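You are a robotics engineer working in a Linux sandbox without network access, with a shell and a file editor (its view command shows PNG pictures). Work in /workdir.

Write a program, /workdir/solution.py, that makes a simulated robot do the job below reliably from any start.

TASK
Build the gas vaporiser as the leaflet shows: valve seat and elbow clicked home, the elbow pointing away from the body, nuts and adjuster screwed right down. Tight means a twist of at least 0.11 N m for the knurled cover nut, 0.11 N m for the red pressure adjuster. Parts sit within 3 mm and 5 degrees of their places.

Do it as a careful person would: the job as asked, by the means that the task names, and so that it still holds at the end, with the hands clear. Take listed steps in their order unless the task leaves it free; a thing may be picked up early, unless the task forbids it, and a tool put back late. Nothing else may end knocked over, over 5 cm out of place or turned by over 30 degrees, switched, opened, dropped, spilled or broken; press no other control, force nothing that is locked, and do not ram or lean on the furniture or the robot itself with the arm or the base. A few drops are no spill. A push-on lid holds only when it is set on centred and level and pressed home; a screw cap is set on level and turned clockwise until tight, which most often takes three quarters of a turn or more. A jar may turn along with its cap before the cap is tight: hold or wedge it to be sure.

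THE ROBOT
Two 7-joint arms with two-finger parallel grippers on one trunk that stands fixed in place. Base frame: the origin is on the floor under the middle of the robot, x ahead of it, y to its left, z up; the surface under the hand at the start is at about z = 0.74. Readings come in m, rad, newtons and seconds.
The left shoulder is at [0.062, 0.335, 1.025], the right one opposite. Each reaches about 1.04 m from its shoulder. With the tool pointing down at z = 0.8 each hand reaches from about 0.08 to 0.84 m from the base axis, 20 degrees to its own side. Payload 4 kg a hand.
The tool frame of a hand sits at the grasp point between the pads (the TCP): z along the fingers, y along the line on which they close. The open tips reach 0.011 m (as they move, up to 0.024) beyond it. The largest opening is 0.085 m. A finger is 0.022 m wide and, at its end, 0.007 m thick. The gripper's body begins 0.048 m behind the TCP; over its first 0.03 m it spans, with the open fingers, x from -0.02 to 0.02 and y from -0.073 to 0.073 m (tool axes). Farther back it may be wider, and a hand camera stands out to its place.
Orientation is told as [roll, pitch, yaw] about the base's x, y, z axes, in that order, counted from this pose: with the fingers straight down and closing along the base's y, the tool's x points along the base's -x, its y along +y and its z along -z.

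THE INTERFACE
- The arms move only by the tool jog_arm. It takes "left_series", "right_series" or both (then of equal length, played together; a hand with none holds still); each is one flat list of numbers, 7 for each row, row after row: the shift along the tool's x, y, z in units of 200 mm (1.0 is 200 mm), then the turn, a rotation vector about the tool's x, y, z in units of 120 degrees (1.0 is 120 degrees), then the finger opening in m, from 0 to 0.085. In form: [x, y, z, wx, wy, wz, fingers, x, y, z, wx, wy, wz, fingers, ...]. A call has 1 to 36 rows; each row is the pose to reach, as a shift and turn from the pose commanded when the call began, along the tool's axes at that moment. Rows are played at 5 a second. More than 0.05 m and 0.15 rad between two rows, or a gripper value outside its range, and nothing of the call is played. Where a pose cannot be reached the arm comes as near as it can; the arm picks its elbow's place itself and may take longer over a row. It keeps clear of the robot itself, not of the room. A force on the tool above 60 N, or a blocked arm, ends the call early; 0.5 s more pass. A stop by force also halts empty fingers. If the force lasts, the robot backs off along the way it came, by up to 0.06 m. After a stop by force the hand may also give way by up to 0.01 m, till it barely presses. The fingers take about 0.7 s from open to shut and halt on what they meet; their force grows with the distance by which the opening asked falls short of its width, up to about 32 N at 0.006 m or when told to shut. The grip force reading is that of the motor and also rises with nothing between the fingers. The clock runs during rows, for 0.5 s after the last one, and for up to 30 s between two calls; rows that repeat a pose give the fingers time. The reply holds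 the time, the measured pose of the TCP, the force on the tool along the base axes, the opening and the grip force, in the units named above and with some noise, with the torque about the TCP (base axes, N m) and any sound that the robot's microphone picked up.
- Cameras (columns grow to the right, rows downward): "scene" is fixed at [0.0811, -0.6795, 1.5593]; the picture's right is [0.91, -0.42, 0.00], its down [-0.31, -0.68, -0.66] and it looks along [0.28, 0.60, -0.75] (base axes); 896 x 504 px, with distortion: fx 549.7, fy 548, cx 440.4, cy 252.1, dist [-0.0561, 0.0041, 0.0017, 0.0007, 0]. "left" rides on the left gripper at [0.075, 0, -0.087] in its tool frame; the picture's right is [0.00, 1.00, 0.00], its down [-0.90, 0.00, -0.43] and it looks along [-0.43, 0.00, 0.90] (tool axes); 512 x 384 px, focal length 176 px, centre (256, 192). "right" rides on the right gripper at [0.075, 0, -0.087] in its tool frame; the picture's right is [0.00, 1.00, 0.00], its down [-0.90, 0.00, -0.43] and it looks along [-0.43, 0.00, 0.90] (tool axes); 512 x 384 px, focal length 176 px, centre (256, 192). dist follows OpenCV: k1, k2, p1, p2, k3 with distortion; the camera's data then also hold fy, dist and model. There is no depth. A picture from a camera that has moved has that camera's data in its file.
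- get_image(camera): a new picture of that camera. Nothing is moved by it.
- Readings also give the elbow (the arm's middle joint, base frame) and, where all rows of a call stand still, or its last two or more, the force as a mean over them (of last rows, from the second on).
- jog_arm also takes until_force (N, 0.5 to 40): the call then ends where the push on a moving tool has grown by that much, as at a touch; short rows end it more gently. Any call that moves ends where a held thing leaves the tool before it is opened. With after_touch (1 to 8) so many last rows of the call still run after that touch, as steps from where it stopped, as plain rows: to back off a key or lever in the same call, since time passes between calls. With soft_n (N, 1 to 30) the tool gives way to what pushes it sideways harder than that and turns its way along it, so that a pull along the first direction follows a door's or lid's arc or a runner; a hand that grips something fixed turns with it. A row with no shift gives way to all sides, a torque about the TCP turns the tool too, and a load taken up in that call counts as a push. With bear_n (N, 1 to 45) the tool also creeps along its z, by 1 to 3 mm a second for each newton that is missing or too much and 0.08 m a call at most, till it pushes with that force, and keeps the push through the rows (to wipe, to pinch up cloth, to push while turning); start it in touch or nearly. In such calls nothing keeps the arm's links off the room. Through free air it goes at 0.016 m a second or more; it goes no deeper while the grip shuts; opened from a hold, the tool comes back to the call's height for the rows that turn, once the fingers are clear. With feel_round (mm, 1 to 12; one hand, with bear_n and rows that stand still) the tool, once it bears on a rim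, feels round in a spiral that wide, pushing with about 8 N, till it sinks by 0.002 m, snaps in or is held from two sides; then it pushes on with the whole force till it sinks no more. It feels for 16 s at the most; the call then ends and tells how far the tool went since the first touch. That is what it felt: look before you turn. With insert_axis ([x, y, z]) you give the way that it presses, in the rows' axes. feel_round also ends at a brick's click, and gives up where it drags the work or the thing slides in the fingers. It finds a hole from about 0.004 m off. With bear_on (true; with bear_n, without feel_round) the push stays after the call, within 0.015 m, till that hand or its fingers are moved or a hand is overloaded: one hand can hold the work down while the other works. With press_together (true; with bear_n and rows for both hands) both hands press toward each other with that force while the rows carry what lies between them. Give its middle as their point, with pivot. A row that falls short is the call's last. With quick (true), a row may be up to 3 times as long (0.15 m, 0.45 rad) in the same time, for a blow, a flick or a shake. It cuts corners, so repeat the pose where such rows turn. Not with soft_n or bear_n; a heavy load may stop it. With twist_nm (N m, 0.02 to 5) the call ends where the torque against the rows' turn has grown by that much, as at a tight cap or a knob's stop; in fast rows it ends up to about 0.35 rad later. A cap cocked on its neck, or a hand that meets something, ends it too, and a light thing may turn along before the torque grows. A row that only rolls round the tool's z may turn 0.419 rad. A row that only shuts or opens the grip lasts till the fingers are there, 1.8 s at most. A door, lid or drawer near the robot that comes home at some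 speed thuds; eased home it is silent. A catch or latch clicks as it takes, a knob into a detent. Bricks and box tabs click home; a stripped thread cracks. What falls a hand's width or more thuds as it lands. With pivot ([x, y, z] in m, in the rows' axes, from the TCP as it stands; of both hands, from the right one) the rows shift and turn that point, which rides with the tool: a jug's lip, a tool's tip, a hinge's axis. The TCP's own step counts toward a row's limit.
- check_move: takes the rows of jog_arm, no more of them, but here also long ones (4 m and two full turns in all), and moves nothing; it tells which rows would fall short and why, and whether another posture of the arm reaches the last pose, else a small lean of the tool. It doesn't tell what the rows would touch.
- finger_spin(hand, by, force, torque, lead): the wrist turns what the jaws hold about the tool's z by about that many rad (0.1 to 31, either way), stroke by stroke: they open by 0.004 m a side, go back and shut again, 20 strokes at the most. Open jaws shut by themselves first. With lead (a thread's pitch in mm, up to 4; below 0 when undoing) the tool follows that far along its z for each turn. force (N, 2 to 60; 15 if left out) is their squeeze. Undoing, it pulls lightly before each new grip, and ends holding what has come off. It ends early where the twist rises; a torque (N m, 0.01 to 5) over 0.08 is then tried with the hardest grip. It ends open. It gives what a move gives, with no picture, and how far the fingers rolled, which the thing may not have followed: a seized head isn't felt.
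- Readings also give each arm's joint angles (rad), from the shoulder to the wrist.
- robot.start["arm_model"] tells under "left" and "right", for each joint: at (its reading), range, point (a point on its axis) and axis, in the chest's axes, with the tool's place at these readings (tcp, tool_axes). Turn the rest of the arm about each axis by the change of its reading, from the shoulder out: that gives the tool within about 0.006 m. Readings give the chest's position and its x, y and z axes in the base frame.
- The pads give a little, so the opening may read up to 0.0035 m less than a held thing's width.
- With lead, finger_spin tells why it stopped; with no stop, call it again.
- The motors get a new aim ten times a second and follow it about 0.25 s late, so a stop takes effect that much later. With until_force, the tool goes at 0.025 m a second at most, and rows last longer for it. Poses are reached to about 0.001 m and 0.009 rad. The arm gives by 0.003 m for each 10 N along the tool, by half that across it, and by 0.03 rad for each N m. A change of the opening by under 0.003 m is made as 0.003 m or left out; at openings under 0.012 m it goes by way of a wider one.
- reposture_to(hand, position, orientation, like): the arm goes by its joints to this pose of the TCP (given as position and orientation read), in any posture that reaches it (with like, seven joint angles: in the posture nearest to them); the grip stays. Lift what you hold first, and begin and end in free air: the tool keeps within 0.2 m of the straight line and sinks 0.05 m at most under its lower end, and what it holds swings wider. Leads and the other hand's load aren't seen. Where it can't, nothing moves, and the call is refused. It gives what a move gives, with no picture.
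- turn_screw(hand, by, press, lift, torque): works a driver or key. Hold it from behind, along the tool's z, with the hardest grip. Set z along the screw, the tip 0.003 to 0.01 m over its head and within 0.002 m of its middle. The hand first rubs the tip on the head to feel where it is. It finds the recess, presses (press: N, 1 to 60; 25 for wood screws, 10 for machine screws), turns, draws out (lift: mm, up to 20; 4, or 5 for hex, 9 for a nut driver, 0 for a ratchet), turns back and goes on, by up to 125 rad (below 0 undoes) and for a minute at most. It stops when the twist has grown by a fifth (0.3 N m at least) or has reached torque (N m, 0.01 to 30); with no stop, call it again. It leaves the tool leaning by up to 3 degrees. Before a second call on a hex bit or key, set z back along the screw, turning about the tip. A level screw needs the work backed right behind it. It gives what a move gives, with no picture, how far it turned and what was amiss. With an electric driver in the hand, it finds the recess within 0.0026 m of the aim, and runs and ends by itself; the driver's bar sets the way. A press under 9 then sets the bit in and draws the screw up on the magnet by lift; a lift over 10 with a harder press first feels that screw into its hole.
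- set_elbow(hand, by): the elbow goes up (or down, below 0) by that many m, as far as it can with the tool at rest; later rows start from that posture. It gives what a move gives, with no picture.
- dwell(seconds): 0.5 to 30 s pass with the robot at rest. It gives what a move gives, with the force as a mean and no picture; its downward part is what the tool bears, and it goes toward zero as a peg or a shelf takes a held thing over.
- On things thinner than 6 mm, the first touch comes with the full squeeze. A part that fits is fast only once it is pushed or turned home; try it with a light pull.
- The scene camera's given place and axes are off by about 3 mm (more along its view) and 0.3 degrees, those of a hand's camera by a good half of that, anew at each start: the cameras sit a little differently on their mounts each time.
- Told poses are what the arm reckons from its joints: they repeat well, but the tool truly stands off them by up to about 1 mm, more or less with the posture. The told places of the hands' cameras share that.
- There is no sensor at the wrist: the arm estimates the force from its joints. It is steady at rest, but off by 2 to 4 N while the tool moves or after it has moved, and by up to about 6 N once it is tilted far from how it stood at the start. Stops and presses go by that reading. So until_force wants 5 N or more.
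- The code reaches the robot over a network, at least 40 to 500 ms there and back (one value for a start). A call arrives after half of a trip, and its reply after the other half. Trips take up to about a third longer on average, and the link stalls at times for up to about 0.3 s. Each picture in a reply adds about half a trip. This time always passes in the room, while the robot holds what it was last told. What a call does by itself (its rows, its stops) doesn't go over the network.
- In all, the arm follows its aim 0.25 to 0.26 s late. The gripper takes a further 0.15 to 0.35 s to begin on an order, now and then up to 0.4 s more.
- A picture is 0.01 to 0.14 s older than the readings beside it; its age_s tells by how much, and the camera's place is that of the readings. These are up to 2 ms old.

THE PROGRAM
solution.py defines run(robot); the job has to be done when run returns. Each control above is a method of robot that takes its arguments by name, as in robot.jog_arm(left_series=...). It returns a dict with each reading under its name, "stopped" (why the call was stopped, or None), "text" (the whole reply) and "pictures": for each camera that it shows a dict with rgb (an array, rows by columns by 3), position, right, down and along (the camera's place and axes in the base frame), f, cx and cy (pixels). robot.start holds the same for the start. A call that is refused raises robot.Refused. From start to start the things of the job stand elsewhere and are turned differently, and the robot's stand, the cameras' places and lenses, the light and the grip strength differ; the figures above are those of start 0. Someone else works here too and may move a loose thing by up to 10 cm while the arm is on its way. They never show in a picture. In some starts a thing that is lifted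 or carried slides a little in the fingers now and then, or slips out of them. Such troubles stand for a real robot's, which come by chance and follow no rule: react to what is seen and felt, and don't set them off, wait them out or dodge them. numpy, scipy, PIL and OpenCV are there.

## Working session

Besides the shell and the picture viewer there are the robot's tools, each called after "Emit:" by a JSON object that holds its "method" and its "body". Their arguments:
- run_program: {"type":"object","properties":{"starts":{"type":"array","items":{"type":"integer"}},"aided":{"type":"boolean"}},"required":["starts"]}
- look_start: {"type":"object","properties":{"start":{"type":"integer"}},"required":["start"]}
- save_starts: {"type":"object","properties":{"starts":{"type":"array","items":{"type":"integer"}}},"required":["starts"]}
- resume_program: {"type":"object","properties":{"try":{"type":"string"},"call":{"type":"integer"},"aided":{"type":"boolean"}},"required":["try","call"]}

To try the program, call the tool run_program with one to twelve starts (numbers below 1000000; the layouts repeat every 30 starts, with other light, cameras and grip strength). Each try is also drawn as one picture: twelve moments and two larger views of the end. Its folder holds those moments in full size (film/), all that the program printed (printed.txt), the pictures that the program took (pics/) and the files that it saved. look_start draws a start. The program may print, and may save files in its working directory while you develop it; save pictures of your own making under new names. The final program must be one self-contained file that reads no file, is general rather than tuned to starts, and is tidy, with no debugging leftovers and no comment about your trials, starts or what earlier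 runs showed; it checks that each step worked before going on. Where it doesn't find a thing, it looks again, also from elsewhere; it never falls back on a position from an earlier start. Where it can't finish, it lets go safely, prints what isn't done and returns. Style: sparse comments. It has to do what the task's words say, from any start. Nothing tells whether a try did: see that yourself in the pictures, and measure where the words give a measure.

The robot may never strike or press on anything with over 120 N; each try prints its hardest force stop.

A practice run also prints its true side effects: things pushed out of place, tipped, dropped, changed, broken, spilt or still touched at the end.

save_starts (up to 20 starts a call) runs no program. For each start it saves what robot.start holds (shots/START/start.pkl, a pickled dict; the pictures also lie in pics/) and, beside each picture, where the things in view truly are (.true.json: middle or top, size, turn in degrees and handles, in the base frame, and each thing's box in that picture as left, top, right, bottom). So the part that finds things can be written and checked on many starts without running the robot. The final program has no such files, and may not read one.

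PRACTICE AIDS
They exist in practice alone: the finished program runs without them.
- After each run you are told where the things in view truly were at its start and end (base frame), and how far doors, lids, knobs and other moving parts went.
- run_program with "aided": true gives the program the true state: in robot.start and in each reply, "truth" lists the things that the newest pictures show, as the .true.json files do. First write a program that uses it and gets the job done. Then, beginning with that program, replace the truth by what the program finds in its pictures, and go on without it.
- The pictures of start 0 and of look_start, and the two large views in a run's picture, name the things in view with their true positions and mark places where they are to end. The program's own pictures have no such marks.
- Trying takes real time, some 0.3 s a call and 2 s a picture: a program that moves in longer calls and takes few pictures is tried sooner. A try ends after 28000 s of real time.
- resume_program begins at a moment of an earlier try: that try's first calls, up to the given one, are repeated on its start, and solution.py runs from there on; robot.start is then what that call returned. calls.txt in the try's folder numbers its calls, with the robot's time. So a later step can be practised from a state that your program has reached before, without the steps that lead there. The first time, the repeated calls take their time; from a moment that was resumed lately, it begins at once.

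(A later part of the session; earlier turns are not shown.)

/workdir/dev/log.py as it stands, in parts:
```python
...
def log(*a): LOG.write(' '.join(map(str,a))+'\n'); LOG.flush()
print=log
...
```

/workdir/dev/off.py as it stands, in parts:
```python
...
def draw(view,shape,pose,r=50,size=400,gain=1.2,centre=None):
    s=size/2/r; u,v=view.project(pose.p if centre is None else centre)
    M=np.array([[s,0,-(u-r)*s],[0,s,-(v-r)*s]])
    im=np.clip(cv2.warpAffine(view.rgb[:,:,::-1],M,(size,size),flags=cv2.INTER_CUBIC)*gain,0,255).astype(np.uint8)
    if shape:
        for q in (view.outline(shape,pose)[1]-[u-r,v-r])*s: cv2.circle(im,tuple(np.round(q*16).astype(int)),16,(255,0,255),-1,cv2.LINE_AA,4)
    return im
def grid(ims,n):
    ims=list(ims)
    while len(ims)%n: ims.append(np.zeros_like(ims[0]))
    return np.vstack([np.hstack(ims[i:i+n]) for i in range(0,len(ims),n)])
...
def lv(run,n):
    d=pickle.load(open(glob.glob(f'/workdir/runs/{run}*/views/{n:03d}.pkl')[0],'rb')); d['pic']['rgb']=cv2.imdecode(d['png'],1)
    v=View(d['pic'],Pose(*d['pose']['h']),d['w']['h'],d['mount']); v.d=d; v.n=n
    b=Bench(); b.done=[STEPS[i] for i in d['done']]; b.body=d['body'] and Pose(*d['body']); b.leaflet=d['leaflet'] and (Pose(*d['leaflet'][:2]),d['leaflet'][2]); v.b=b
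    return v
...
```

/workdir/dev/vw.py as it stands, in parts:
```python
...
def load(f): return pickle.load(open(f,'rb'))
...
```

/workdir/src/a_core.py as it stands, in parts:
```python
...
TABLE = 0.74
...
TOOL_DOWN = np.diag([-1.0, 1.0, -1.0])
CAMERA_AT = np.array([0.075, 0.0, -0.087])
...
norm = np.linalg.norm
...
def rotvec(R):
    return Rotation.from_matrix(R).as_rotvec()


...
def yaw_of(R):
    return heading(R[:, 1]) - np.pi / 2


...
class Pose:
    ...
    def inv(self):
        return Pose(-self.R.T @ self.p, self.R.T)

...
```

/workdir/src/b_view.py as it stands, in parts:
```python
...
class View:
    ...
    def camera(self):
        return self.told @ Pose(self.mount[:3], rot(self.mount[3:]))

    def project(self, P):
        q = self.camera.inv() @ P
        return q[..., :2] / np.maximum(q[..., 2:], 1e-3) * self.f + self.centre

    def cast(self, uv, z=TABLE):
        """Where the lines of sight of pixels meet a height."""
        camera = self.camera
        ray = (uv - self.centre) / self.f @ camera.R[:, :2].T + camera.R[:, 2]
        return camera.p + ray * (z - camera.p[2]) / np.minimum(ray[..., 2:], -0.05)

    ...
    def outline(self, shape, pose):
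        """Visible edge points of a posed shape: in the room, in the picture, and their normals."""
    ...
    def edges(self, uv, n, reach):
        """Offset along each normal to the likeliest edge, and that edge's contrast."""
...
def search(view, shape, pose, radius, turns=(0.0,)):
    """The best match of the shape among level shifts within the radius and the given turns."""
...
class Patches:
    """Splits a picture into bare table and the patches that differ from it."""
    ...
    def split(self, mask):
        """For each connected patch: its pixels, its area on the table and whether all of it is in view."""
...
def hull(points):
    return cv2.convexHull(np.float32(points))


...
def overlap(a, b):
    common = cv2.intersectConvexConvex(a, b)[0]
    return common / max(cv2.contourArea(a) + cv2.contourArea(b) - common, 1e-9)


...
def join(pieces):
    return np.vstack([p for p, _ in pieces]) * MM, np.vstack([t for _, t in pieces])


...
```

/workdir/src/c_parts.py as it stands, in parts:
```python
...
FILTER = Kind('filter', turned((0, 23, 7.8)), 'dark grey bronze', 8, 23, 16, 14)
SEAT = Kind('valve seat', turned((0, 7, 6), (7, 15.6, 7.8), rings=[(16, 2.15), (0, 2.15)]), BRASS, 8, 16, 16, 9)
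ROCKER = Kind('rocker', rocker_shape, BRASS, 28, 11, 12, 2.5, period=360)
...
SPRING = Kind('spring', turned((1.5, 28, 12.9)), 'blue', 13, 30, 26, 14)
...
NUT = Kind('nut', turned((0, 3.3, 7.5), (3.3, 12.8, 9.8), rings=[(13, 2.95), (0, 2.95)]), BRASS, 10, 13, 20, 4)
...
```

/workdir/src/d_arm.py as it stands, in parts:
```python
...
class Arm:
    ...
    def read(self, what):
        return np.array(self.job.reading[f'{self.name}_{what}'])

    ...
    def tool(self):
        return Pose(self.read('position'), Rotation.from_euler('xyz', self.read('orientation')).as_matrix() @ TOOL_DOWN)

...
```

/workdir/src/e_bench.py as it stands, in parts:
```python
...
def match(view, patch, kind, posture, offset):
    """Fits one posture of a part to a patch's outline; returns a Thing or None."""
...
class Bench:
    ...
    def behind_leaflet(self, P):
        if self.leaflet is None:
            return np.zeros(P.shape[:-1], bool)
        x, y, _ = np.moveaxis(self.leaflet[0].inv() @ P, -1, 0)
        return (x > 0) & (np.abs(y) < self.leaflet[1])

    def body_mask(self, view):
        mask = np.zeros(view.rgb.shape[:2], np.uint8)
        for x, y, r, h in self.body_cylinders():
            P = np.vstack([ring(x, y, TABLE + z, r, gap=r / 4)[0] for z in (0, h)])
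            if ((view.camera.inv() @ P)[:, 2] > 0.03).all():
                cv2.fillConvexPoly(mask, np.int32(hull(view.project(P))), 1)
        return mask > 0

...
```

```bash
cd /workdir; cat > dev/t9.py <<'E'
exec(open('/workdir/dev/off.py').read())
for run in ['015_start0','015_start3','015_start6','015_start11']:
    n=len(glob.glob(f'/workdir/runs/{run}/views/*'))
    R=[]
    for i in range(min(n,60)):
        v=lv(run,i+1); c=v.tool.inv()@v.told; R.append(np.r_[c.p*1e3,np.degrees(rotvec(c.R)),v.f])
    R=np.array(R); print(run,R[6:10].mean(0).round(2),R[10:14].mean(0).round(2),'\n',np.median(R,0).round(2),R.std(0).round(2),abs(R-np.median(R,0)).max(0).round(2))
for s in (0,3,6):
    st=pickle.load(open(f'/workdir/shots/{s}/start.pkl','rb'))
    for h in ('left','right'):
        p=st['pictures'][h]; t=Pose(st[h+'_position'],Rotation.from_euler('xyz',st[h+'_orientation']).as_matrix()@TOOL_DOWN)
        c=t.inv()@Pose(p['position'],np.array([p['right'],p['down'],p['along']]).T); print(s,h,(c.p*1e3).round(2),np.degrees(rotvec(c.R)).round(2),p['f'],p['position'],p['down'])
E
python dev/t9.py
```

```text
015_start0 [ 74.76  -0.2  -86.59 -20.01 -19.94  88.24 176.3 ] [ 7.487e+01 -1.100e-01 -8.791e+01 -2.000e+01 -2.001e+01  8.827e+01
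  1.763e+02] 
 [ 7.462e+01 -1.300e-01 -8.785e+01 -2.001e+01 -1.998e+01  8.826e+01
  1.763e+02] [0.43 0.3  0.45 0.05 0.04 0.04 0.  ] [1.31 0.67 1.38 0.09 0.09 0.14 0.  ]
015_start3 [ 74.71   0.23 -86.36 -19.96 -19.99  88.38 176.3 ] [ 7.497e+01  1.400e-01 -8.807e+01 -1.995e+01 -2.001e+01  8.842e+01
  1.763e+02] 
 [ 75.36   0.42 -88.05 -20.   -19.96  88.41 176.3 ] [0.56 0.41 0.62 0.08 0.07 0.08 0.  ] [1.89 1.31 1.85 0.18 0.15 0.45 0.  ]
015_start6 [ 74.84  -0.24 -86.87 -19.96 -19.99  88.3  176.3 ] [ 7.486e+01 -8.000e-02 -8.813e+01 -2.001e+01 -1.999e+01  8.837e+01
  1.763e+02] 
 [ 75.1   -0.19 -87.83 -20.02 -20.03  88.35 176.3 ] [0.5  0.37 0.47 0.1  0.1  0.05 0.  ] [0.96 1.25 1.23 0.21 0.24 0.13 0.  ]
015_start11 [ 74.82  -0.45 -86.52 -20.02 -19.92  88.38 176.3 ] [ 75.02  -0.29 -88.28 -19.89 -19.97  88.36 176.3 ] 
 [ 75.11  -0.47 -86.82 -20.01 -19.93  88.36 176.3 ] [0.59 0.34 0.88 0.09 0.07 0.04 0.  ] [1.45 0.95 1.98 0.3  0.2  0.14 0.  ]
0 left [ 75.17   0.57 -87.95] [-20.09 -19.94  88.28] 176.3 [0.3782 0.0772 1.1803] [0.9032 0.0038 0.4292]
0 right [ 75.33  -0.22 -86.75] [-19.98 -19.9   88.25] 176.3 [ 0.4144 -0.4002  1.1232] [0.9022 0.0031 0.4313]
3 left [ 7.572e+01  5.000e-02 -8.835e+01] [-19.9  -19.92  88.48] 176.3 [0.4308 0.196  1.1369] [9.025e-01 4.000e-04 4.305e-01]
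3 right [ 74.63  -0.8  -86.45] [-19.94 -19.91  88.41] 176.3 [ 0.4114 -0.2432  1.132 ] [ 9.024e-01 -4.000e-04  4.308e-01]
6 left [ 74.7   0.4 -88.2] [-19.91 -19.84  88.36] 176.3 [0.4102 0.2452 1.1205] [9.038e-01 4.000e-04 4.281e-01]
6 right [ 75.7  -0.3 -86.3] [-19.9  -19.94  88.42] 176.3 [ 0.3607 -0.1451  1.1699] [0.9033 0.0033 0.4289]
```

```bash
cd /workdir; cat > dev/t9.py <<'E'
exec(open('/workdir/dev/off.py').read())
np.set_printoptions(suppress=True,linewidth=200)
for run in ['015_start3','015_start6']:
    n=len(glob.glob(f'/workdir/runs/{run}/views/*'))
    for i in range(6,48):
        v=lv(run,i+1); d=v.told.p-v.tool@CAMERA_AT
        print(i+1,v.d['by'][-2],v.tool.p.round(3),round(np.degrees(yaw_of(v.tool.R))),(d*1e3).round(1),(v.tool.R.T@d*1e3).round(1))
E
python dev/t9.py; python - <<'E'
import pickle
st=pickle.load(open('/workdir/shots/3/start.pkl','rb')); print(st.keys()); print({k:v for k,v in st['pictures']['left'].items() if k!='rgb'})
E
```

```text
7 find_body [ 0.501 -0.032  0.842] -90 [ 0.3 -0.3 -0.7] [-0.3  0.3  0.7]
8 g [0.501 0.042 0.834] -50 [ 0.6 -0.7 -0.2] [-0.9  0.   0.3]
9 g [0.502 0.042 0.835] -140 [ 0.2 -0.7 -0.8] [-0.3  0.6  0.8]
10 g [0.501 0.043 0.835] -229 [ 0.3 -0.2 -0.7] [ 0.4 -0.1  0.7]
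11 find_body [0.502 0.119 0.843] -270 [ 0.3 -0.4  1.1] [ 0.4 -0.3 -1.1]
12 g [0.5   0.043 0.834] 56 [-0.6  0.2  1.3] [ 0.1  0.6 -1.3]
13 g [0.501 0.043 0.835] -214 [-0.6 -0.3  1.1] [-0.3  0.6 -1.1]
14 g [0.501 0.043 0.836] -124 [-0.5 -0.1  0.8] [-0.4 -0.4 -0.8]
15 inspect [0.543 0.198 0.816] -150 [-0.7  0.3  1.1] [-0.5 -0.6 -1.1]
16 install [0.604 0.235 0.798] -150 [-0.4 -0.2  1.2] [-0.5 -0.  -1.2]
17 inspect [ 0.406 -0.05   0.816] -161 [-0.3  0.   1.3] [-0.3 -0.1 -1.3]
18 overview [ 0.477 -0.026  0.933] -270 [-1. -0.  1.] [ 0.  1. -1.]
19 inspect [0.54  0.238 0.815] -270 [-0.7 -0.4  1.4] [ 0.4  0.7 -1.4]
20 set_down [0.502 0.098 0.823] -127 [-0.9  0.3  1.1] [-0.3 -0.9 -1. ]
21 inspect [0.583 0.224 0.816] 60 [-0.8 -0.2  0.9] [ 0.6  0.6 -0.9]
22 install [0.548 0.162 0.798] 60 [-0.8 -0.4  0.8] [ 0.7  0.5 -0.8]
23 find_body [0.574 0.065 0.844] 16 [-0.6  0.4  0.9] [ 0.5  0.5 -0.9]
24 install [0.533 0.03  0.842] 31 [-0.5  0.3  1.1] [ 0.3  0.5 -1.1]
25 find_body [0.574 0.065 0.842] 16 [-0.8 -0.3  1.1] [ 0.8 -0.  -1. ]
26 install [0.536 0.028 0.849] 28 [-0.8 -0.4  1.3] [ 0.9  0.1 -1.3]
27 find_body [0.579 0.061 0.842] 13 [-0.8  0.1  1.1] [ 0.8  0.2 -1.1]
28 install [0.539 0.026 0.848] 23 [-0.7 -0.5  1.2] [ 0.8 -0.2 -1.2]
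29 set_down [0.583 0.224 0.823] 60 [-1.1 -0.4  1. ] [ 0.9  0.8 -0.9]
30 inspect [0.564 0.231 0.816] 75 [-0.5  0.1  1.3] [ 0.1  0.5 -1.3]
31 install [0.546 0.162 0.799] 75 [-0.7 -0.1  0.8] [ 0.3  0.7 -0.8]
32 find_body [0.585 0.053 0.843] 8 [-0.4  0.1  1.3] [ 0.4  0.2 -1.3]
33 install [0.54  0.026 0.841] 38 [-0.8  0.   1.2] [ 0.6  0.5 -1.2]
34 find_body [0.585 0.054 0.843] 8 [-0.9 -0.3  0.8] [ 1.  -0.1 -0.8]
35 install [0.545 0.023 0.849] 36 [-0.6 -0.4  1. ] [ 0.8 -0.  -1. ]
36 set_down [0.565 0.232 0.823] 75 [-1.1 -0.4  0.8] [ 0.7  1.  -0.8]
37 inspect [0.564 0.231 0.815] 75 [-1.   0.   1.1] [ 0.2  0.9 -1.1]
38 install [0.545 0.163 0.798] 75 [ 0.5 -0.2  2. ] [ 0.1 -0.5 -1.9]
39 find_body [0.592 0.049 0.844] 6 [-0.7 -0.1  1.2] [ 0.7 -0.  -1.2]
40 install [0.546 0.025 0.841] 36 [-1.  -0.4  0.7] [ 1.1  0.3 -0.7]
41 find_body [0.592 0.049 0.842] 6 [-0.7  0.1  1.3] [ 0.7  0.2 -1.3]
42 install [0.547 0.021 0.849] 32 [-0.6  0.   0.8] [ 0.5  0.3 -0.8]
43 find_body [0.596 0.042 0.842] 2 [-1.  -0.1  1.2] [ 1.  -0.1 -1.2]
44 install [0.55  0.018 0.849] 27 [-1.4 -0.2  0.6] [ 1.3  0.4 -0.6]
45 set_down [0.566 0.232 0.823] 75 [-0.9 -0.2  0.9] [ 0.4  0.8 -0.8]
46 inspect [0.545 0.234 0.815] -270 [-0.7  0.1  1.2] [-0.1  0.7 -1.2]
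47 install [0.545 0.164 0.798] -270 [-1.  -0.2  1.2] [ 0.2  1.  -1.1]
48 find_body [0.565 0.101 0.843] 58 [-0.7  0.   0.8] [ 0.3  0.6 -0.8]
7 find_body [0.544 0.087 0.843] -90 [-0.5 -0.7 -0.1] [-0.7 -0.5  0.2]
8 g [0.522 0.136 0.835] -44 [-0.6 -0.2  0.1] [ 0.3 -0.5 -0.1]
9 g [0.522 0.136 0.836] -134 [-0.3 -0.2 -0.3] [-0.3 -0.1  0.3]
10 g [0.521 0.136 0.836] -224 [-0.1 -0.2 -0.1] [0.1 0.2 0.1]
11 find_body [0.544 0.235 0.842] -270 [-0.2  0.9  1.2] [-0.9  0.2 -1.2]
12 g [0.544 0.16  0.834] 70 [0.2 0.1 1.3] [-0.1 -0.1 -1.2]
13 g [0.544 0.161 0.835] -200 [0.1 0.4 1.1] [ 0.  -0.4 -1.1]
14 g [0.544 0.16  0.835] -110 [0.2 0.4 1. ] [ 0.5  0.  -1. ]
15 inspect [0.447 0.479 0.816] -105 [0.1 0.7 0.8] [ 0.7 -0.1 -0.7]
16 install [0.468 0.546 0.798] -105 [0.  0.9 0.6] [ 0.8 -0.2 -0.6]
17 find_body [0.476 0.13  0.844] -156 [0.3 1.  0.8] [ 0.7 -0.8 -0.8]
18 install [0.571 0.147 0.848] -126 [ 0.9 -0.6  1.6] [ 0.1  1.1 -1.6]
19 overview [0.469 0.547 0.932] -270 [0.2 0.5 1.1] [-0.5 -0.2 -1.1]
20 inspect [0.394 0.567 0.815] -195 [-0.   0.4  1.4] [-0.1 -0.4 -1.4]
21 install [0.464 0.55  0.798] -195 [0.2 0.4 1. ] [ 0.1 -0.5 -1. ]
22 find_body [0.514 0.229 0.842] -246 [0.1 0.4 0.8] [-0.3 -0.3 -0.7]
23 install [0.572 0.151 0.84 ] -216 [0.  0.2 1.2] [-0.1 -0.1 -1.2]
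24 find_body [0.514 0.229 0.844] -246 [0.6 0.6 0.9] [-0.3 -0.8 -0.9]
25 install [0.571 0.152 0.84 ] -216 [0.  0.6 1.6] [-0.4 -0.5 -1.5]
26 find_body [0.514 0.229 0.843] -246 [0.1 0.3 0.7] [-0.3 -0.2 -0.7]
27 install [0.571 0.152 0.841] -216 [0.4 0.7 1.3] [-0.1 -0.8 -1.3]
28 set_down [0.396 0.568 0.823] -195 [-0.3  0.5  0.4] [-0.4 -0.4 -0.4]
29 inspect [0.395 0.569 0.815] -195 [0.4 0.5 1.3] [ 0.3 -0.6 -1.3]
30 install [0.464 0.55  0.798] -195 [0.4 0.7 0.8] [ 0.2 -0.8 -0.8]
31 find_body [0.514 0.23  0.843] -246 [0.4 0.7 1.2] [-0.5 -0.6 -1.2]
32 install [0.571 0.152 0.841] -216 [-0.5  0.3  0.5] [-0.6  0.1 -0.5]
33 g [0.57  0.151 0.828] -216 [0.3 0.5 1.1] [-0.  -0.6 -1.1]
34 inspect [0.508 0.359 0.815] -225 [-0.2  0.8  0.6] [-0.7 -0.4 -0.6]
35 install [0.56  0.306 0.792] -225 [0.1 0.4 0.8] [-0.2 -0.4 -0.8]
36 find_body [0.614 0.187 0.842] 21 [0.1 0.6 1.2] [-0.3  0.5 -1.2]
37 install [0.542 0.188 0.841] 50 [0.3 0.2 1. ] [-0.4 -0.1 -1. ]
38 g [0.542 0.188 0.832] -264 [0.1 0.2 0.8] [-0.2 -0.1 -0.7]
39 inspect [0.429 0.276 0.822] -152 [0.6 0.6 0.5] [ 0.8 -0.3 -0.5]
40 install [0.506 0.319 0.786] -152 [0.3 0.7 1.1] [ 0.6 -0.5 -1.1]
41 find_body [0.542 0.095 0.842] -89 [0.2 0.7 0.8] [ 0.7  0.2 -0.7]
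42 install [0.542 0.189 0.849] -89 [-0.7  0.6  0.5] [ 0.6 -0.7 -0.5]
43 find_body [0.542 0.096 0.843] -89 [0.2 0.8 0.9] [ 0.8  0.2 -0.9]
44 install [0.542 0.189 0.85 ] -89 [-0.   1.   0.7] [ 1.   0.  -0.7]
45 set_down [0.427 0.277 0.823] -152 [0.4 0.8 0.6] [ 0.7 -0.5 -0.6]
46 inspect [0.429 0.277 0.822] -152 [0.3 0.7 0.8] [ 0.5 -0.4 -0.8]
47 install [0.506 0.32  0.787] -151 [0.4 0.4 1.3] [ 0.5 -0.2 -1.3]
48 find_body [0.544 0.097 0.844] -89 [0.1 0.3 0.6] [ 0.3  0.1 -0.6]
dict_keys(['stopped', 'text', 'time', 'left_position', 'left_orientation', 'left_contact_force', 'left_ft_torque', 'left_width', 'left_grip_force', 'left_joint angles', 'left_elbow', 'right_position', 'right_orientation', 'right_contact_force', 'right_ft_torque', 'right_width', 'right_grip_force', 'right_joint angles', 'right_elbow', 'chest position', 'chest axes', 'pictures', 'arm_model'])
{'position': array([0.4308, 0.196 , 1.1369]), 'right': array([-5.e-04,  1.e+00,  1.e-04]), 'down': array([9.025e-01, 4.000e-04, 4.305e-01]), 'along': array([ 4.305e-01,  3.000e-04, -9.026e-01]), 'f': 176.3, 'cx': 256.0, 'cy': 192.0, 'age_s': 0.043}
```

```bash
cd /workdir; grep -n "nut" runs/015_start6/log.txt | cut -c1-130 | head -24; cat > dev/t9.py <<'E'
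exec(open('/workdir/dev/off.py').read())
ims=[]
for n in (150,152,154,156,158,162):
    v=lv('015_start6',n); T=[t for t in v.d['truth'] if 'nut' in t['name']]; c=v.cast(np.array([256,110.]))
    t=min(T,key=lambda t:norm(np.array(t['centre'][:2])-v.camera.p[:2])); print(n,{k:t[k] for k in t if k not in('name','box')})
    ims.append(draw(v,None,Pose(t['centre']),r=22,size=300))
v=lv('015_start0',38); ims.append(draw(v,None,Pose((0.501,0.085,0.745)),r=90,size=300))
p=Patches(v); v2=copy.copy(v); v2.rgb=np.uint8(np.dstack([p.odd,v.b.body_mask(v),p.odd])*200); ims.append(draw(v2,None,Pose((0.501,0.085,0.745)),r=90,size=300))
for n in (68,69,73,74):
    v=lv('015_start11',n); h=v.d['hold']; ims.append(draw(v,SPRING.shape,v.tool@Pose(h[1],h[2]),r=40,size=300))
cv2.imwrite('v/a.png',grid(ims,4))
E
python dev/t9.py
```

```text
1:survey 24.4 (array([0.544, 0.162]), -84) (array([0.699, 0.167]), np.float64(0.22)) ['elbow 0.58', 'nut 0.76', 'cover 0.73', 'nut
234:== 1028.1 nut
235:  inspect left nut upright [ 0.572 -0.02 ] s0.41 v137 err(0.1 1.2) tilt0
238:the nut slipped out of the fingers
239:== 1043.9 nut
240:  inspect left nut inverted [ 0.568 -0.094] s0.56 v139 err(0.5 0.4) tilt0
243:  inspect left nut inverted [ 0.575 -0.029] s0.56 v141 err(0.4 0.6) tilt0
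246:  inspect right nut lying [ 0.568 -0.092] s0.66 v143 err(-1.2 0.2) tilt90
249:  inspect left nut inverted [ 0.569 -0.088] s0.58 v145 err(0.3 0.5) tilt0
252:the nut slipped out of the fingers
253:== 1160.7 nut
254:  inspect left nut lying [ 0.573 -0.03 ] s0.72 v146 err(-0.0 0.4) tilt90
257:  inspect left nut inverted [ 0.571 -0.03 ] s0.60 v148 err(-0.2 0.3) tilt0
260:  inspect left nut lying [ 0.569 -0.025] s0.50 v150 err(-0.6 5.2) tilt90
263:  inspect left nut inverted [ 0.568 -0.025] s0.57 v152 err(-0.0 0.1) tilt0
266:  inspect left nut lying [ 0.568 -0.023] s0.75 v154 err(0.0 0.5) tilt90
269:  inspect left nut inverted [ 0.569 -0.089] s0.53 v156 err(0.4 0.8) tilt0
272:  inspect left nut inverted [ 0.57  -0.021] s0.50 v158 err(-0.3 -0.3) tilt0
275:  inspect left nut lying [ 0.571 -0.019] s0.73 v160 err(0.3 1.0) tilt90
278:  inspect left nut inverted [ 0.573 -0.017] s0.52 v162 err(0.5 0.5) tilt0
281:  inspect left nut lying [ 0.575 -0.015] s0.70 v164 err(0.9 -0.1) tilt90
284:  inspect left nut inverted [ 0.578 -0.013] s0.49 v166 err(0.2 0.6) tilt0
287:  inspect right the left arm does not reach its pose v167 for nut lying [ 0.574 -0.087] s0.82 v166 err(0.6 1.2) tilt90
289:== 1507.7 nut
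150 {'centre': [0.57, -0.03, 0.749], 'size': [0.02, 0.02, 0.013], 'yaw': -91.0, 'tilt': 90, 'foot_top_z': [0.736, 0.762]}
152 {'centre': [0.568, -0.025, 0.746], 'size': [0.02, 0.02, 0.013], 'yaw': -99.0, 'tilt': 0, 'foot_top_z': [0.74, 0.753]}
154 {'centre': [0.568, -0.023, 0.749], 'size': [0.02, 0.02, 0.013], 'yaw': -31.0, 'tilt': 90, 'foot_top_z': [0.736, 0.762]}
156 {'centre': [0.569, -0.09, 0.746], 'size': [0.02, 0.02, 0.013], 'yaw': 90.0, 'tilt': 0, 'foot_top_z': [0.74, 0.753]}
158 {'centre': [0.57, -0.021, 0.746], 'size': [0.02, 0.02, 0.013], 'yaw': -115.0, 'tilt': 0, 'foot_top_z': [0.74, 0.753]}
162 {'centre': [0.573, -0.018, 0.746], 'size': [0.02, 0.02, 0.013], 'yaw': -109.0, 'tilt': 0, 'foot_top_z': [0.74, 0.753]}
```

View /workdir/v/a.png

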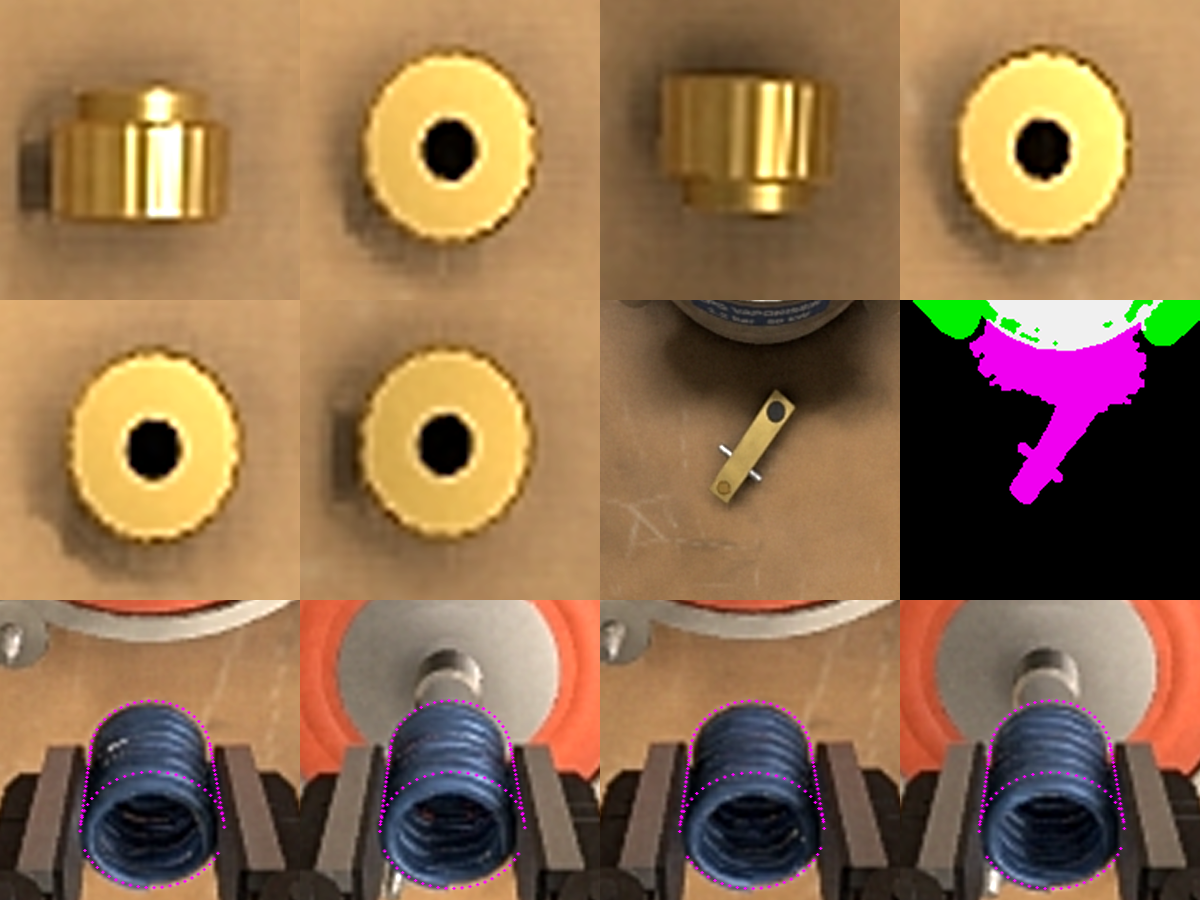

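```bash
cd /workdir; awk '$2>1488 && $2<1512' runs/015_start6/trace.txt | sed -e 's/the commanded pose is now the measured one//' -e 's/F\[[^]]*\]//' -e 's/|| inhand.*//' | cut -c1-250; python - <<'E'
import pickle
st=pickle.load(open('/workdir/shots/3/start.pkl','rb')); print(st['arm_model']['left']['range'])
E
cat > dev/t9.py <<'E'
exec(open('/workdir/dev/off.py').read())
for n in (137,139,152,156):
    v=lv('015_start6',n); p=Patches(v); b=v.b
    loose = p.odd & ~b.behind_leaflet(p.spot) & ~b.body_mask(v)
    for pixels,area,whole in p.split(ndimage.binary_opening(loose, np.ones((4, 4)))):
        if norm(p.spot[pixels].mean(0)[:2]-v.camera.p[:2])<0.02:
            patch=hull(np.c_[pixels[1],pixels[0]])
            for posture,offset in NUT.postures:
                t=match(v,patch,NUT,posture,offset)
                if t:
                    P,uv,nn=v.outline(NUT.shape,t.pose); off,c=v.edges(uv,nn,1.5)
                    print(n,posture,round(t.score,2),round(overlap(hull(uv),patch),2),len(uv),np.mean((c>0.06)&(abs(off)<.75)).round(2),np.median(abs(off)).round(2),np.percentile(c,[10,30,50,80]).round(2))
E
python dev/t9.py
```

```text
912 1488.7 nut jog_arm {} left [0.5871, 0.0022, 0.8244] [-0.004, -0.526, -2.093]  w0.0185 q[-0.1, 1.3, -1.3, 1.0, -2.4, -1.3, 1.3] |  
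913 1489.8 nut jog_arm {} left [0.5875, 0.0031, 0.7863] [-0.004, -0.526, -2.093]  w0.0185 q[-0.1, 1.4, -1.2, 1.0, -2.4, -1.2, 1.3] |  
914 1493.0 nut jog_arm {'until_force': 6} left [0.5877, 0.0017, 0.7663] [0.002, -0.526, -2.096]  w0.0185 q[-0.1, 1.4, -1.2, 1.0, -2.4, -1.2, 1.4] |  
915 1494.7 nut jog_arm {} left [0.5878, 0.0018, 0.7663] [0.002, -0.526, -2.096]  w0.0325 q[-0.1, 1.4, -1.2, 1.0, -2.4, -1.2, 1.4] | 
916 1496.1 nut jog_arm {} left [0.5872, 0.0022, 0.813] [0.002, -0.526, -2.096]  w0.0325 q[-0.1, 1.4, -1.3, 1.0, -2.4, -1.3, 1.3] | 
917 1497.0 nut jog_arm {} left [0.5874, 0.0028, 0.8251] [0.0, -0.526, -2.094]  w0.0325 q[-0.1, 1.3, -1.3, 1.0, -2.4, -1.3, 1.3] | 
918 1499.0 nut jog_arm {} left [0.5456, -0.0727, 0.8226] [0.0, 0.004, -2.094]  w0.0325 q[0.3, 1.2, -1.0, 1.0, -2.2, -1.4, 0.9] | 
920 1501.1 nut jog_arm {} left [0.546, -0.0723, 0.8246] [0.002, 0.002, -2.093]  w0.0325 q[0.3, 1.2, -1.0, 1.0, -2.2, -1.4, 0.9] | 
921 1505.8 nut jog_arm {} left [0.3781, 0.3978, 0.9731] [0.0, 0.003, 1.963]  w0.0325 q[-0.9, 1.3, -2.2, 2.0, -2.1, -2.0, 3.1] | 
922 1506.8 nut jog_arm {} left [0.3773, 0.3974, 0.9733] [0.0, 0.0, 1.963]  w0.0325 q[-0.9, 1.3, -2.2, 2.0, -2.1, -2.0, 3.1] | 
923 1507.7 nut jog_arm {} left [0.3763, 0.3979, 0.974] [-0.005, 0.002, 1.958]  w0.0325 q[-0.9, 1.3, -2.2, 2.0, -2.1, -2.0, 3.1] | 
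924 1508.6 nut jog_arm {} left [0.3748, 0.3983, 0.9736] [-0.005, 0.002, 1.958]  w0.0325 q[-0.9, 1.3, -2.2, 2.0, -2.1, -2.0, 3.1] | 
925 1509.5 nut jog_arm {} left [0.3741, 0.3979, 0.9738] [-0.005, 0.002, 1.95]  w0.0325 q[-0.9, 1.3, -2.2, 2.0, -2.1, -2.0, 3.1] | 
926 1510.5 nut jog_arm {} left [0.3731, 0.3986, 0.9735] [-0.005, 0.002, 1.95]  w0.0325 q[-0.9, 1.3, -2.2, 2.0, -2.1, -2.0, 3.1] | 
927 1511.5 nut jog_arm {} left [0.3718, 0.3986, 0.9739] [-0.016, 0.002, 1.949]  w0.0325 q[-0.9, 1.3, -2.2, 2.0, -2.1, -2.0, 3.1] | 
[[-3.05433, 3.05433], [-2.19911, 2.19911], [-3.05433, 3.05433], [0.03491, 2.53073], [-3.05433, 3.05433], [-2.04204, 2.04204], [-3.05433, 3.05433]]
137 upright 0.41 0.89 66 0.44 0.83 [0.6  0.73 0.8  1.43]
137 inverted 0.49 0.86 128 0.6 0.58 [0.02 0.09 0.58 1.05]
137 lying 0.25 0.6 147 0.39 0.87 [0.03 0.1  0.18 0.78]
139 upright 0.43 0.91 66 0.45 0.81 [0.71 0.81 1.02 1.55]
139 inverted 0.56 0.88 128 0.66 0.61 [0.02 0.1  0.63 1.11]
139 lying 0.28 0.55 145 0.51 0.52 [0.03 0.09 0.14 0.76]
152 upright 0.45 0.9 66 0.5 0.77 [0.59 0.69 0.8  1.34]
152 inverted 0.57 0.87 128 0.65 0.59 [0.01 0.09 0.53 0.93]
152 lying 0.26 0.61 147 0.41 0.75 [0.02 0.08 0.14 0.73]
156 upright 0.41 0.9 66 0.45 0.83 [0.69 0.77 0.94 1.48]
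156 inverted 0.53 0.87 128 0.63 0.62 [0.   0.08 0.65 1.09]
156 lying 0.26 0.58 142 0.45 0.65 [0.02 0.07 0.13 0.94]
```

```bash
cd /workdir; cat > dev/t9.py <<'E'
exec(open('/workdir/dev/off.py').read())
ims=[]
for run,n,k in (('015_start6',137,NUT),('015_start6',152,NUT),('015_start6',154,NUT),('015_start6',34,SEAT),('015_start6',39,ROCKER),('015_start11',60,SPRING),('015_start3',19,FILTER),('015_start3',15,FILTER)):
    v=lv(run,n); p=Patches(v); b=v.b
    loose = p.odd & ~b.behind_leaflet(p.spot) & ~b.body_mask(v)
    pixels,area,whole=min(p.split(ndimage.binary_opening(loose, np.ones((4, 4)))),key=lambda x:norm(p.spot[x[0]].mean(0)[:2]-v.camera.p[:2]))
    patch=hull(np.c_[pixels[1],pixels[0]])
    for posture,offset in k.postures:
        if posture==('lying' if n in(154,19) else 'upright'):
            t=match(v,patch,k,posture,offset); print(n,t.score,(v.camera.p[2]-TABLE))
            ims.append(draw(v,k.shape,t.pose,r=max(16,k.radius*1200),size=380,gain=1))
cv2.imwrite('v/a.png',grid(ims,4))
E
python dev/t9.py
```

```text
137 0.40666441843539686 0.16132696821742631
152 0.45143497674208416 0.1612259439645255
154 0.7545442979169609 0.16073579685949457
34 0.6918641767240353 0.1598232585489463
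39 0.5824288165501795 0.1661400091573606
60 0.48433253930289377 0.16409556293683447
19 0.4632344206356735 0.16143554838880703
15 0.7468585060539727 0.16183969402859044
```

View /workdir/v/a.png

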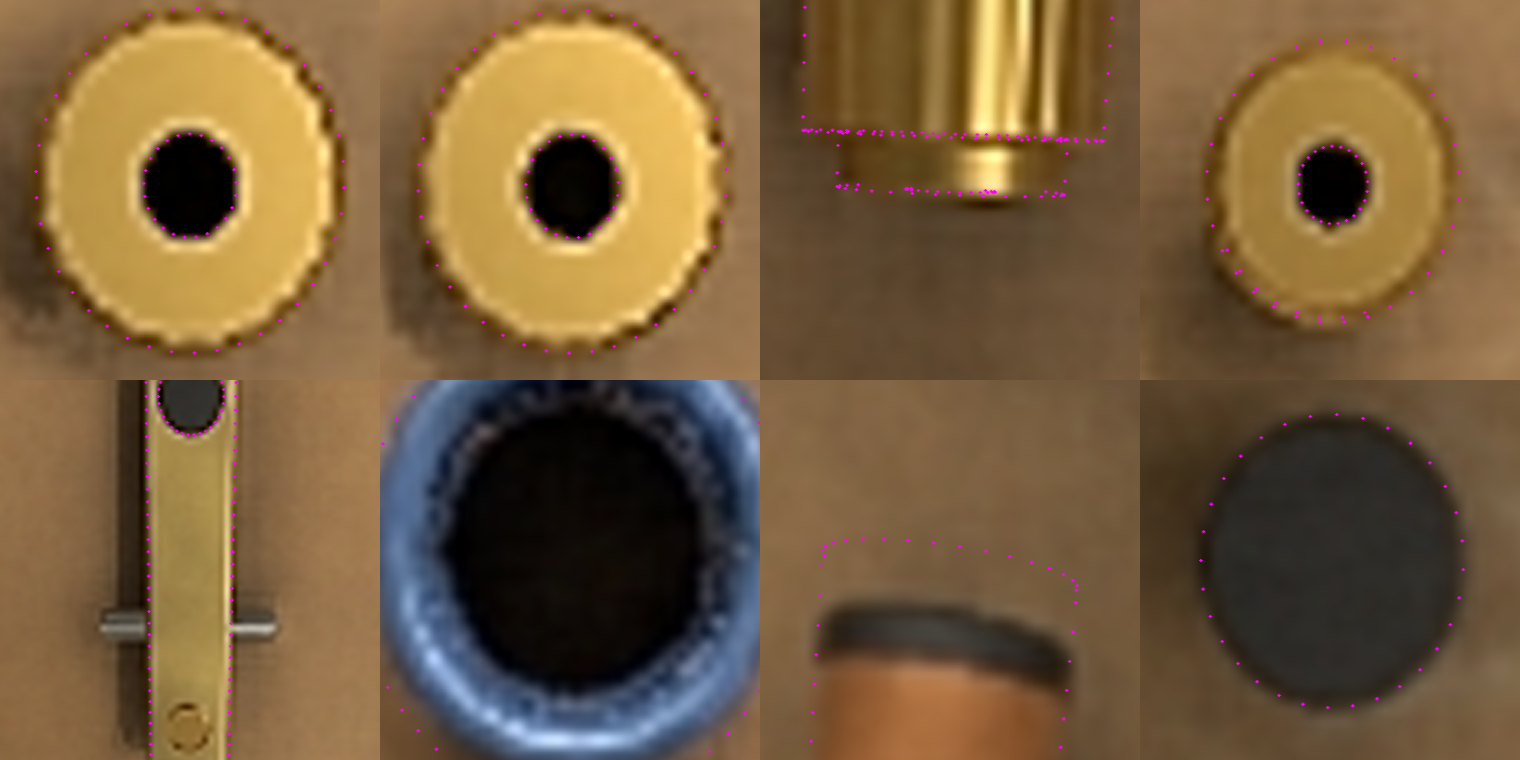

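```bash
cd /workdir; cat > dev/t9.py <<'E'
exec(open('/workdir/dev/off.py').read())
np.set_printoptions(suppress=True,linewidth=200)
for s in (0,3,6,11):
    L=[l for l in open(f'runs/015_start{s}/trace.txt') if ' left [' in l and 'q[' in l]
    out=[]
    for l in L[::max(1,len(L)//14)]:
        out.append(l.split()[1]+re.search(r'q(\[.*?\])',l).group(1).replace(' ',''))
    print(s,' '.join(out))
ims=[]
for run,n,c,r in (('015_start0',38,(0.501,0.085,0.745),130),('015_start3',19,(0.547,0.154,0.748),45),('015_start3',17,(0.547,0.154,0.748),130),('015_start6',137,(0.572,-0.02,0.748),130)):
    v=lv(run,n); p=Patches(v)
    ims.append(draw(v,None,Pose(c),r=r,size=380,gain=1))
    red, green, blue = np.log(cv2.GaussianBlur(v.image, (0, 0), 0.7) + 6).transpose(2, 0, 1)
    tint = np.dstack([red - green, green - blue, green]); tint-=np.median(tint[p.bare],axis=0)
    v2=copy.copy(v); v2.rgb=np.uint8(np.clip(np.dstack([128+tint[...,0]*400,128+tint[...,1]*400,128+tint[...,2]*0]),0,255)); ims.append(draw(v2,None,Pose(c),r=r,size=380,gain=1))
    if n==38:
        u,w=v.project(np.array([0.49,0.055,0.74])).astype(int); print(tint[w-25:w+10:4,u].round(2),v.rgb[w-25:w+10:8,u], np.median(v.rgb[p.bare],axis=0))
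    if n==19:
        u,w=v.project(np.array(c)).astype(int); print(tint[w-16:w+18:3,u].round(2))
cv2.imwrite('v/a.png',grid(ims,4))
E
python dev/t9.py
```

```text
0 30.3[0.2,0.6,-0.5,1.5,0.3,1.1,0.8] 156.6[0.2,0.8,-0.6,1.5,0.5,1.0,0.9] 267.9[0.3,1.0,-0.8,1.3,0.7,1.1,2.0] 355.2[0.0,0.5,-0.5,1.6,0.3,1.1,0.9] 451.5[0.2,0.6,-0.6,1.5,0.4,1.2,0.8] 542.2[0.3,0.7,-0.6,1.3,0.4,1.3,0.6] 633.8[-0.0,0.8,-0.6,1.7,0.5,0.9,0.7] 721.2[0.1,0.7,-0.7,1.4,0.5,1.2,0.7] 810.1[-0.1,0.6,-0.8,1.6,0.5,1.1,0.8] 901.7[-0.1,0.8,-0.7,1.7,0.6,0.9,0.7] 991.9[-0.1,0.8,-0.7,1.7,0.7,0.9,0.6] 1086.3[-0.1,0.8,-0.7,1.7,0.6,0.9,0.7] 1176.9[0.0,0.7,-0.8,1.4,0.5,1.2,0.6] 1273.2[-0.1,0.8,-0.8,1.7,0.7,0.9,0.6] 1372.5[-0.1,0.8,-0.8,1.7,0.7,0.9,0.6]
3 19.1[0.2,0.6,-0.5,1.5,0.3,1.1,0.9] 102.1[-0.1,0.7,-0.4,1.7,0.4,0.8,1.1] 146.7[0.3,0.8,-0.1,1.6,0.1,0.8,1.7] 187.9[0.4,0.9,-0.3,1.4,0.3,0.9,1.9] 231.2[0.3,0.7,-0.1,1.5,0.1,0.9,1.4] 279.7[0.1,0.7,-0.2,1.6,0.1,0.8,1.5] 326.1[0.3,0.9,-0.5,1.2,0.4,1.1,2.3] 377.8[0.1,0.7,-0.2,1.6,0.2,0.9,1.5] 423.8[0.3,0.8,-0.3,1.4,0.3,1.0,1.5] 460.8[0.4,0.9,-0.4,1.3,0.3,1.0,1.6] 505.9[0.2,0.8,-0.4,1.4,0.3,1.0,1.5] 546.2[0.2,0.7,-0.2,1.6,0.2,0.8,0.9] 586.6[0.4,0.9,-0.4,1.3,0.4,1.0,1.4] 630.0[0.2,0.7,-0.2,1.6,0.2,0.9,0.8] 669.6[-0.2,0.4,-0.5,1.9,0.2,1.0,1.5]
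6 19.5[0.2,0.6,-0.5,1.5,0.3,1.1,0.8] 164.4[0.2,0.8,-0.1,1.5,0.1,0.9,0.2] 266.4[0.1,0.8,-0.3,1.6,0.3,0.8,0.9] 363.6[0.5,0.8,0.4,1.6,-0.4,0.8,-1.6] 455.8[0.5,0.7,0.4,1.6,-0.3,0.9,-1.6] 548.5[0.7,0.7,0.4,1.5,-0.3,1.0,-1.8] 647.7[0.5,0.8,0.4,1.6,-0.4,0.8,-1.5] 744.4[-0.3,0.7,0.1,1.6,-0.0,0.9,0.1] 839.9[0.3,0.7,-0.1,1.6,0.1,0.9,-0.1] 931.5[-0.8,0.1,-0.3,1.9,0.0,1.1,2.0] 1063.4[0.6,0.9,0.2,1.4,-0.9,0.8,-1.4] 1207.0[0.9,1.1,-0.0,0.9,0.5,1.3,1.0] 1313.1[0.6,1.0,-0.6,2.0,-1.0,-1.3,0.5] 1418.5[0.1,1.2,-1.3,1.3,-2.0,-1.4,1.7] 1513.4[-0.9,1.3,-2.3,2.0,-2.1,-2.0,3.1]
11 20.4[0.2,0.6,-0.5,1.5,0.3,1.1,0.8] 91.3[0.6,1.0,0.1,1.1,-0.0,1.1,-1.2] 130.3[0.4,1.0,0.0,1.0,-0.0,1.1,-0.9] 181.3[0.5,0.9,-0.3,1.3,0.3,1.0,0.2] 435.6[0.5,0.9,-0.2,1.2,0.2,1.1,0.5] 498.7[0.4,1.2,-0.1,0.5,0.1,1.3,0.1] 529.5[0.6,0.9,-0.0,1.2,0.0,1.1,-0.5] 564.1[0.4,1.0,0.1,1.1,-0.1,1.0,-0.6] 596.6[0.4,0.8,-0.1,1.5,0.1,0.9,-0.2] 628.5[0.6,0.9,-0.0,1.2,-0.0,1.1,-0.5] 662.5[0.4,0.9,0.1,1.1,-0.1,1.1,-0.6] 694.9[0.4,0.9,0.0,1.1,-0.0,1.1,-0.4] 727.6[0.4,1.0,0.0,1.1,-0.0,1.0,-0.4] 759.2[0.5,0.7,-0.2,1.5,0.2,0.9,0.1] 788.3[0.6,0.9,-0.1,1.1,0.1,1.1,-0.1]
[[-0.08 -0.08 -0.66]
 [ 0.06  0.13 -1.76]
 [ 0.07  0.13 -1.59]
 [ 0.02  0.12 -1.31]
 [ 0.09  0.15 -1.36]
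 [ 0.06  0.13 -1.32]
 [ 0.    0.13 -1.29]
 [ 0.07  0.13 -1.38]
 [-0.04  0.21 -0.79]] [[61 51 36]
 [24 15  7]
 [33 20 10]
 [33 25 14]
 [54 43 21]] [130.  99.  68.]
[[-0.04 -0.19 -0.47]
 [ 0.13  0.05  0.01]
 [ 0.17  0.12 -0.02]
 [ 0.16  0.11 -0.  ]
 [ 0.17  0.12  0.01]
 [ 0.17  0.11  0.01]
 [ 0.17  0.12 -0.03]
 [ 0.17  0.11 -0.03]
 [ 0.17  0.11 -0.03]
 [ 0.14  0.03 -0.03]
 [-0.04 -0.19 -0.61]
 [-0.07 -0.1  -1.09]]
```

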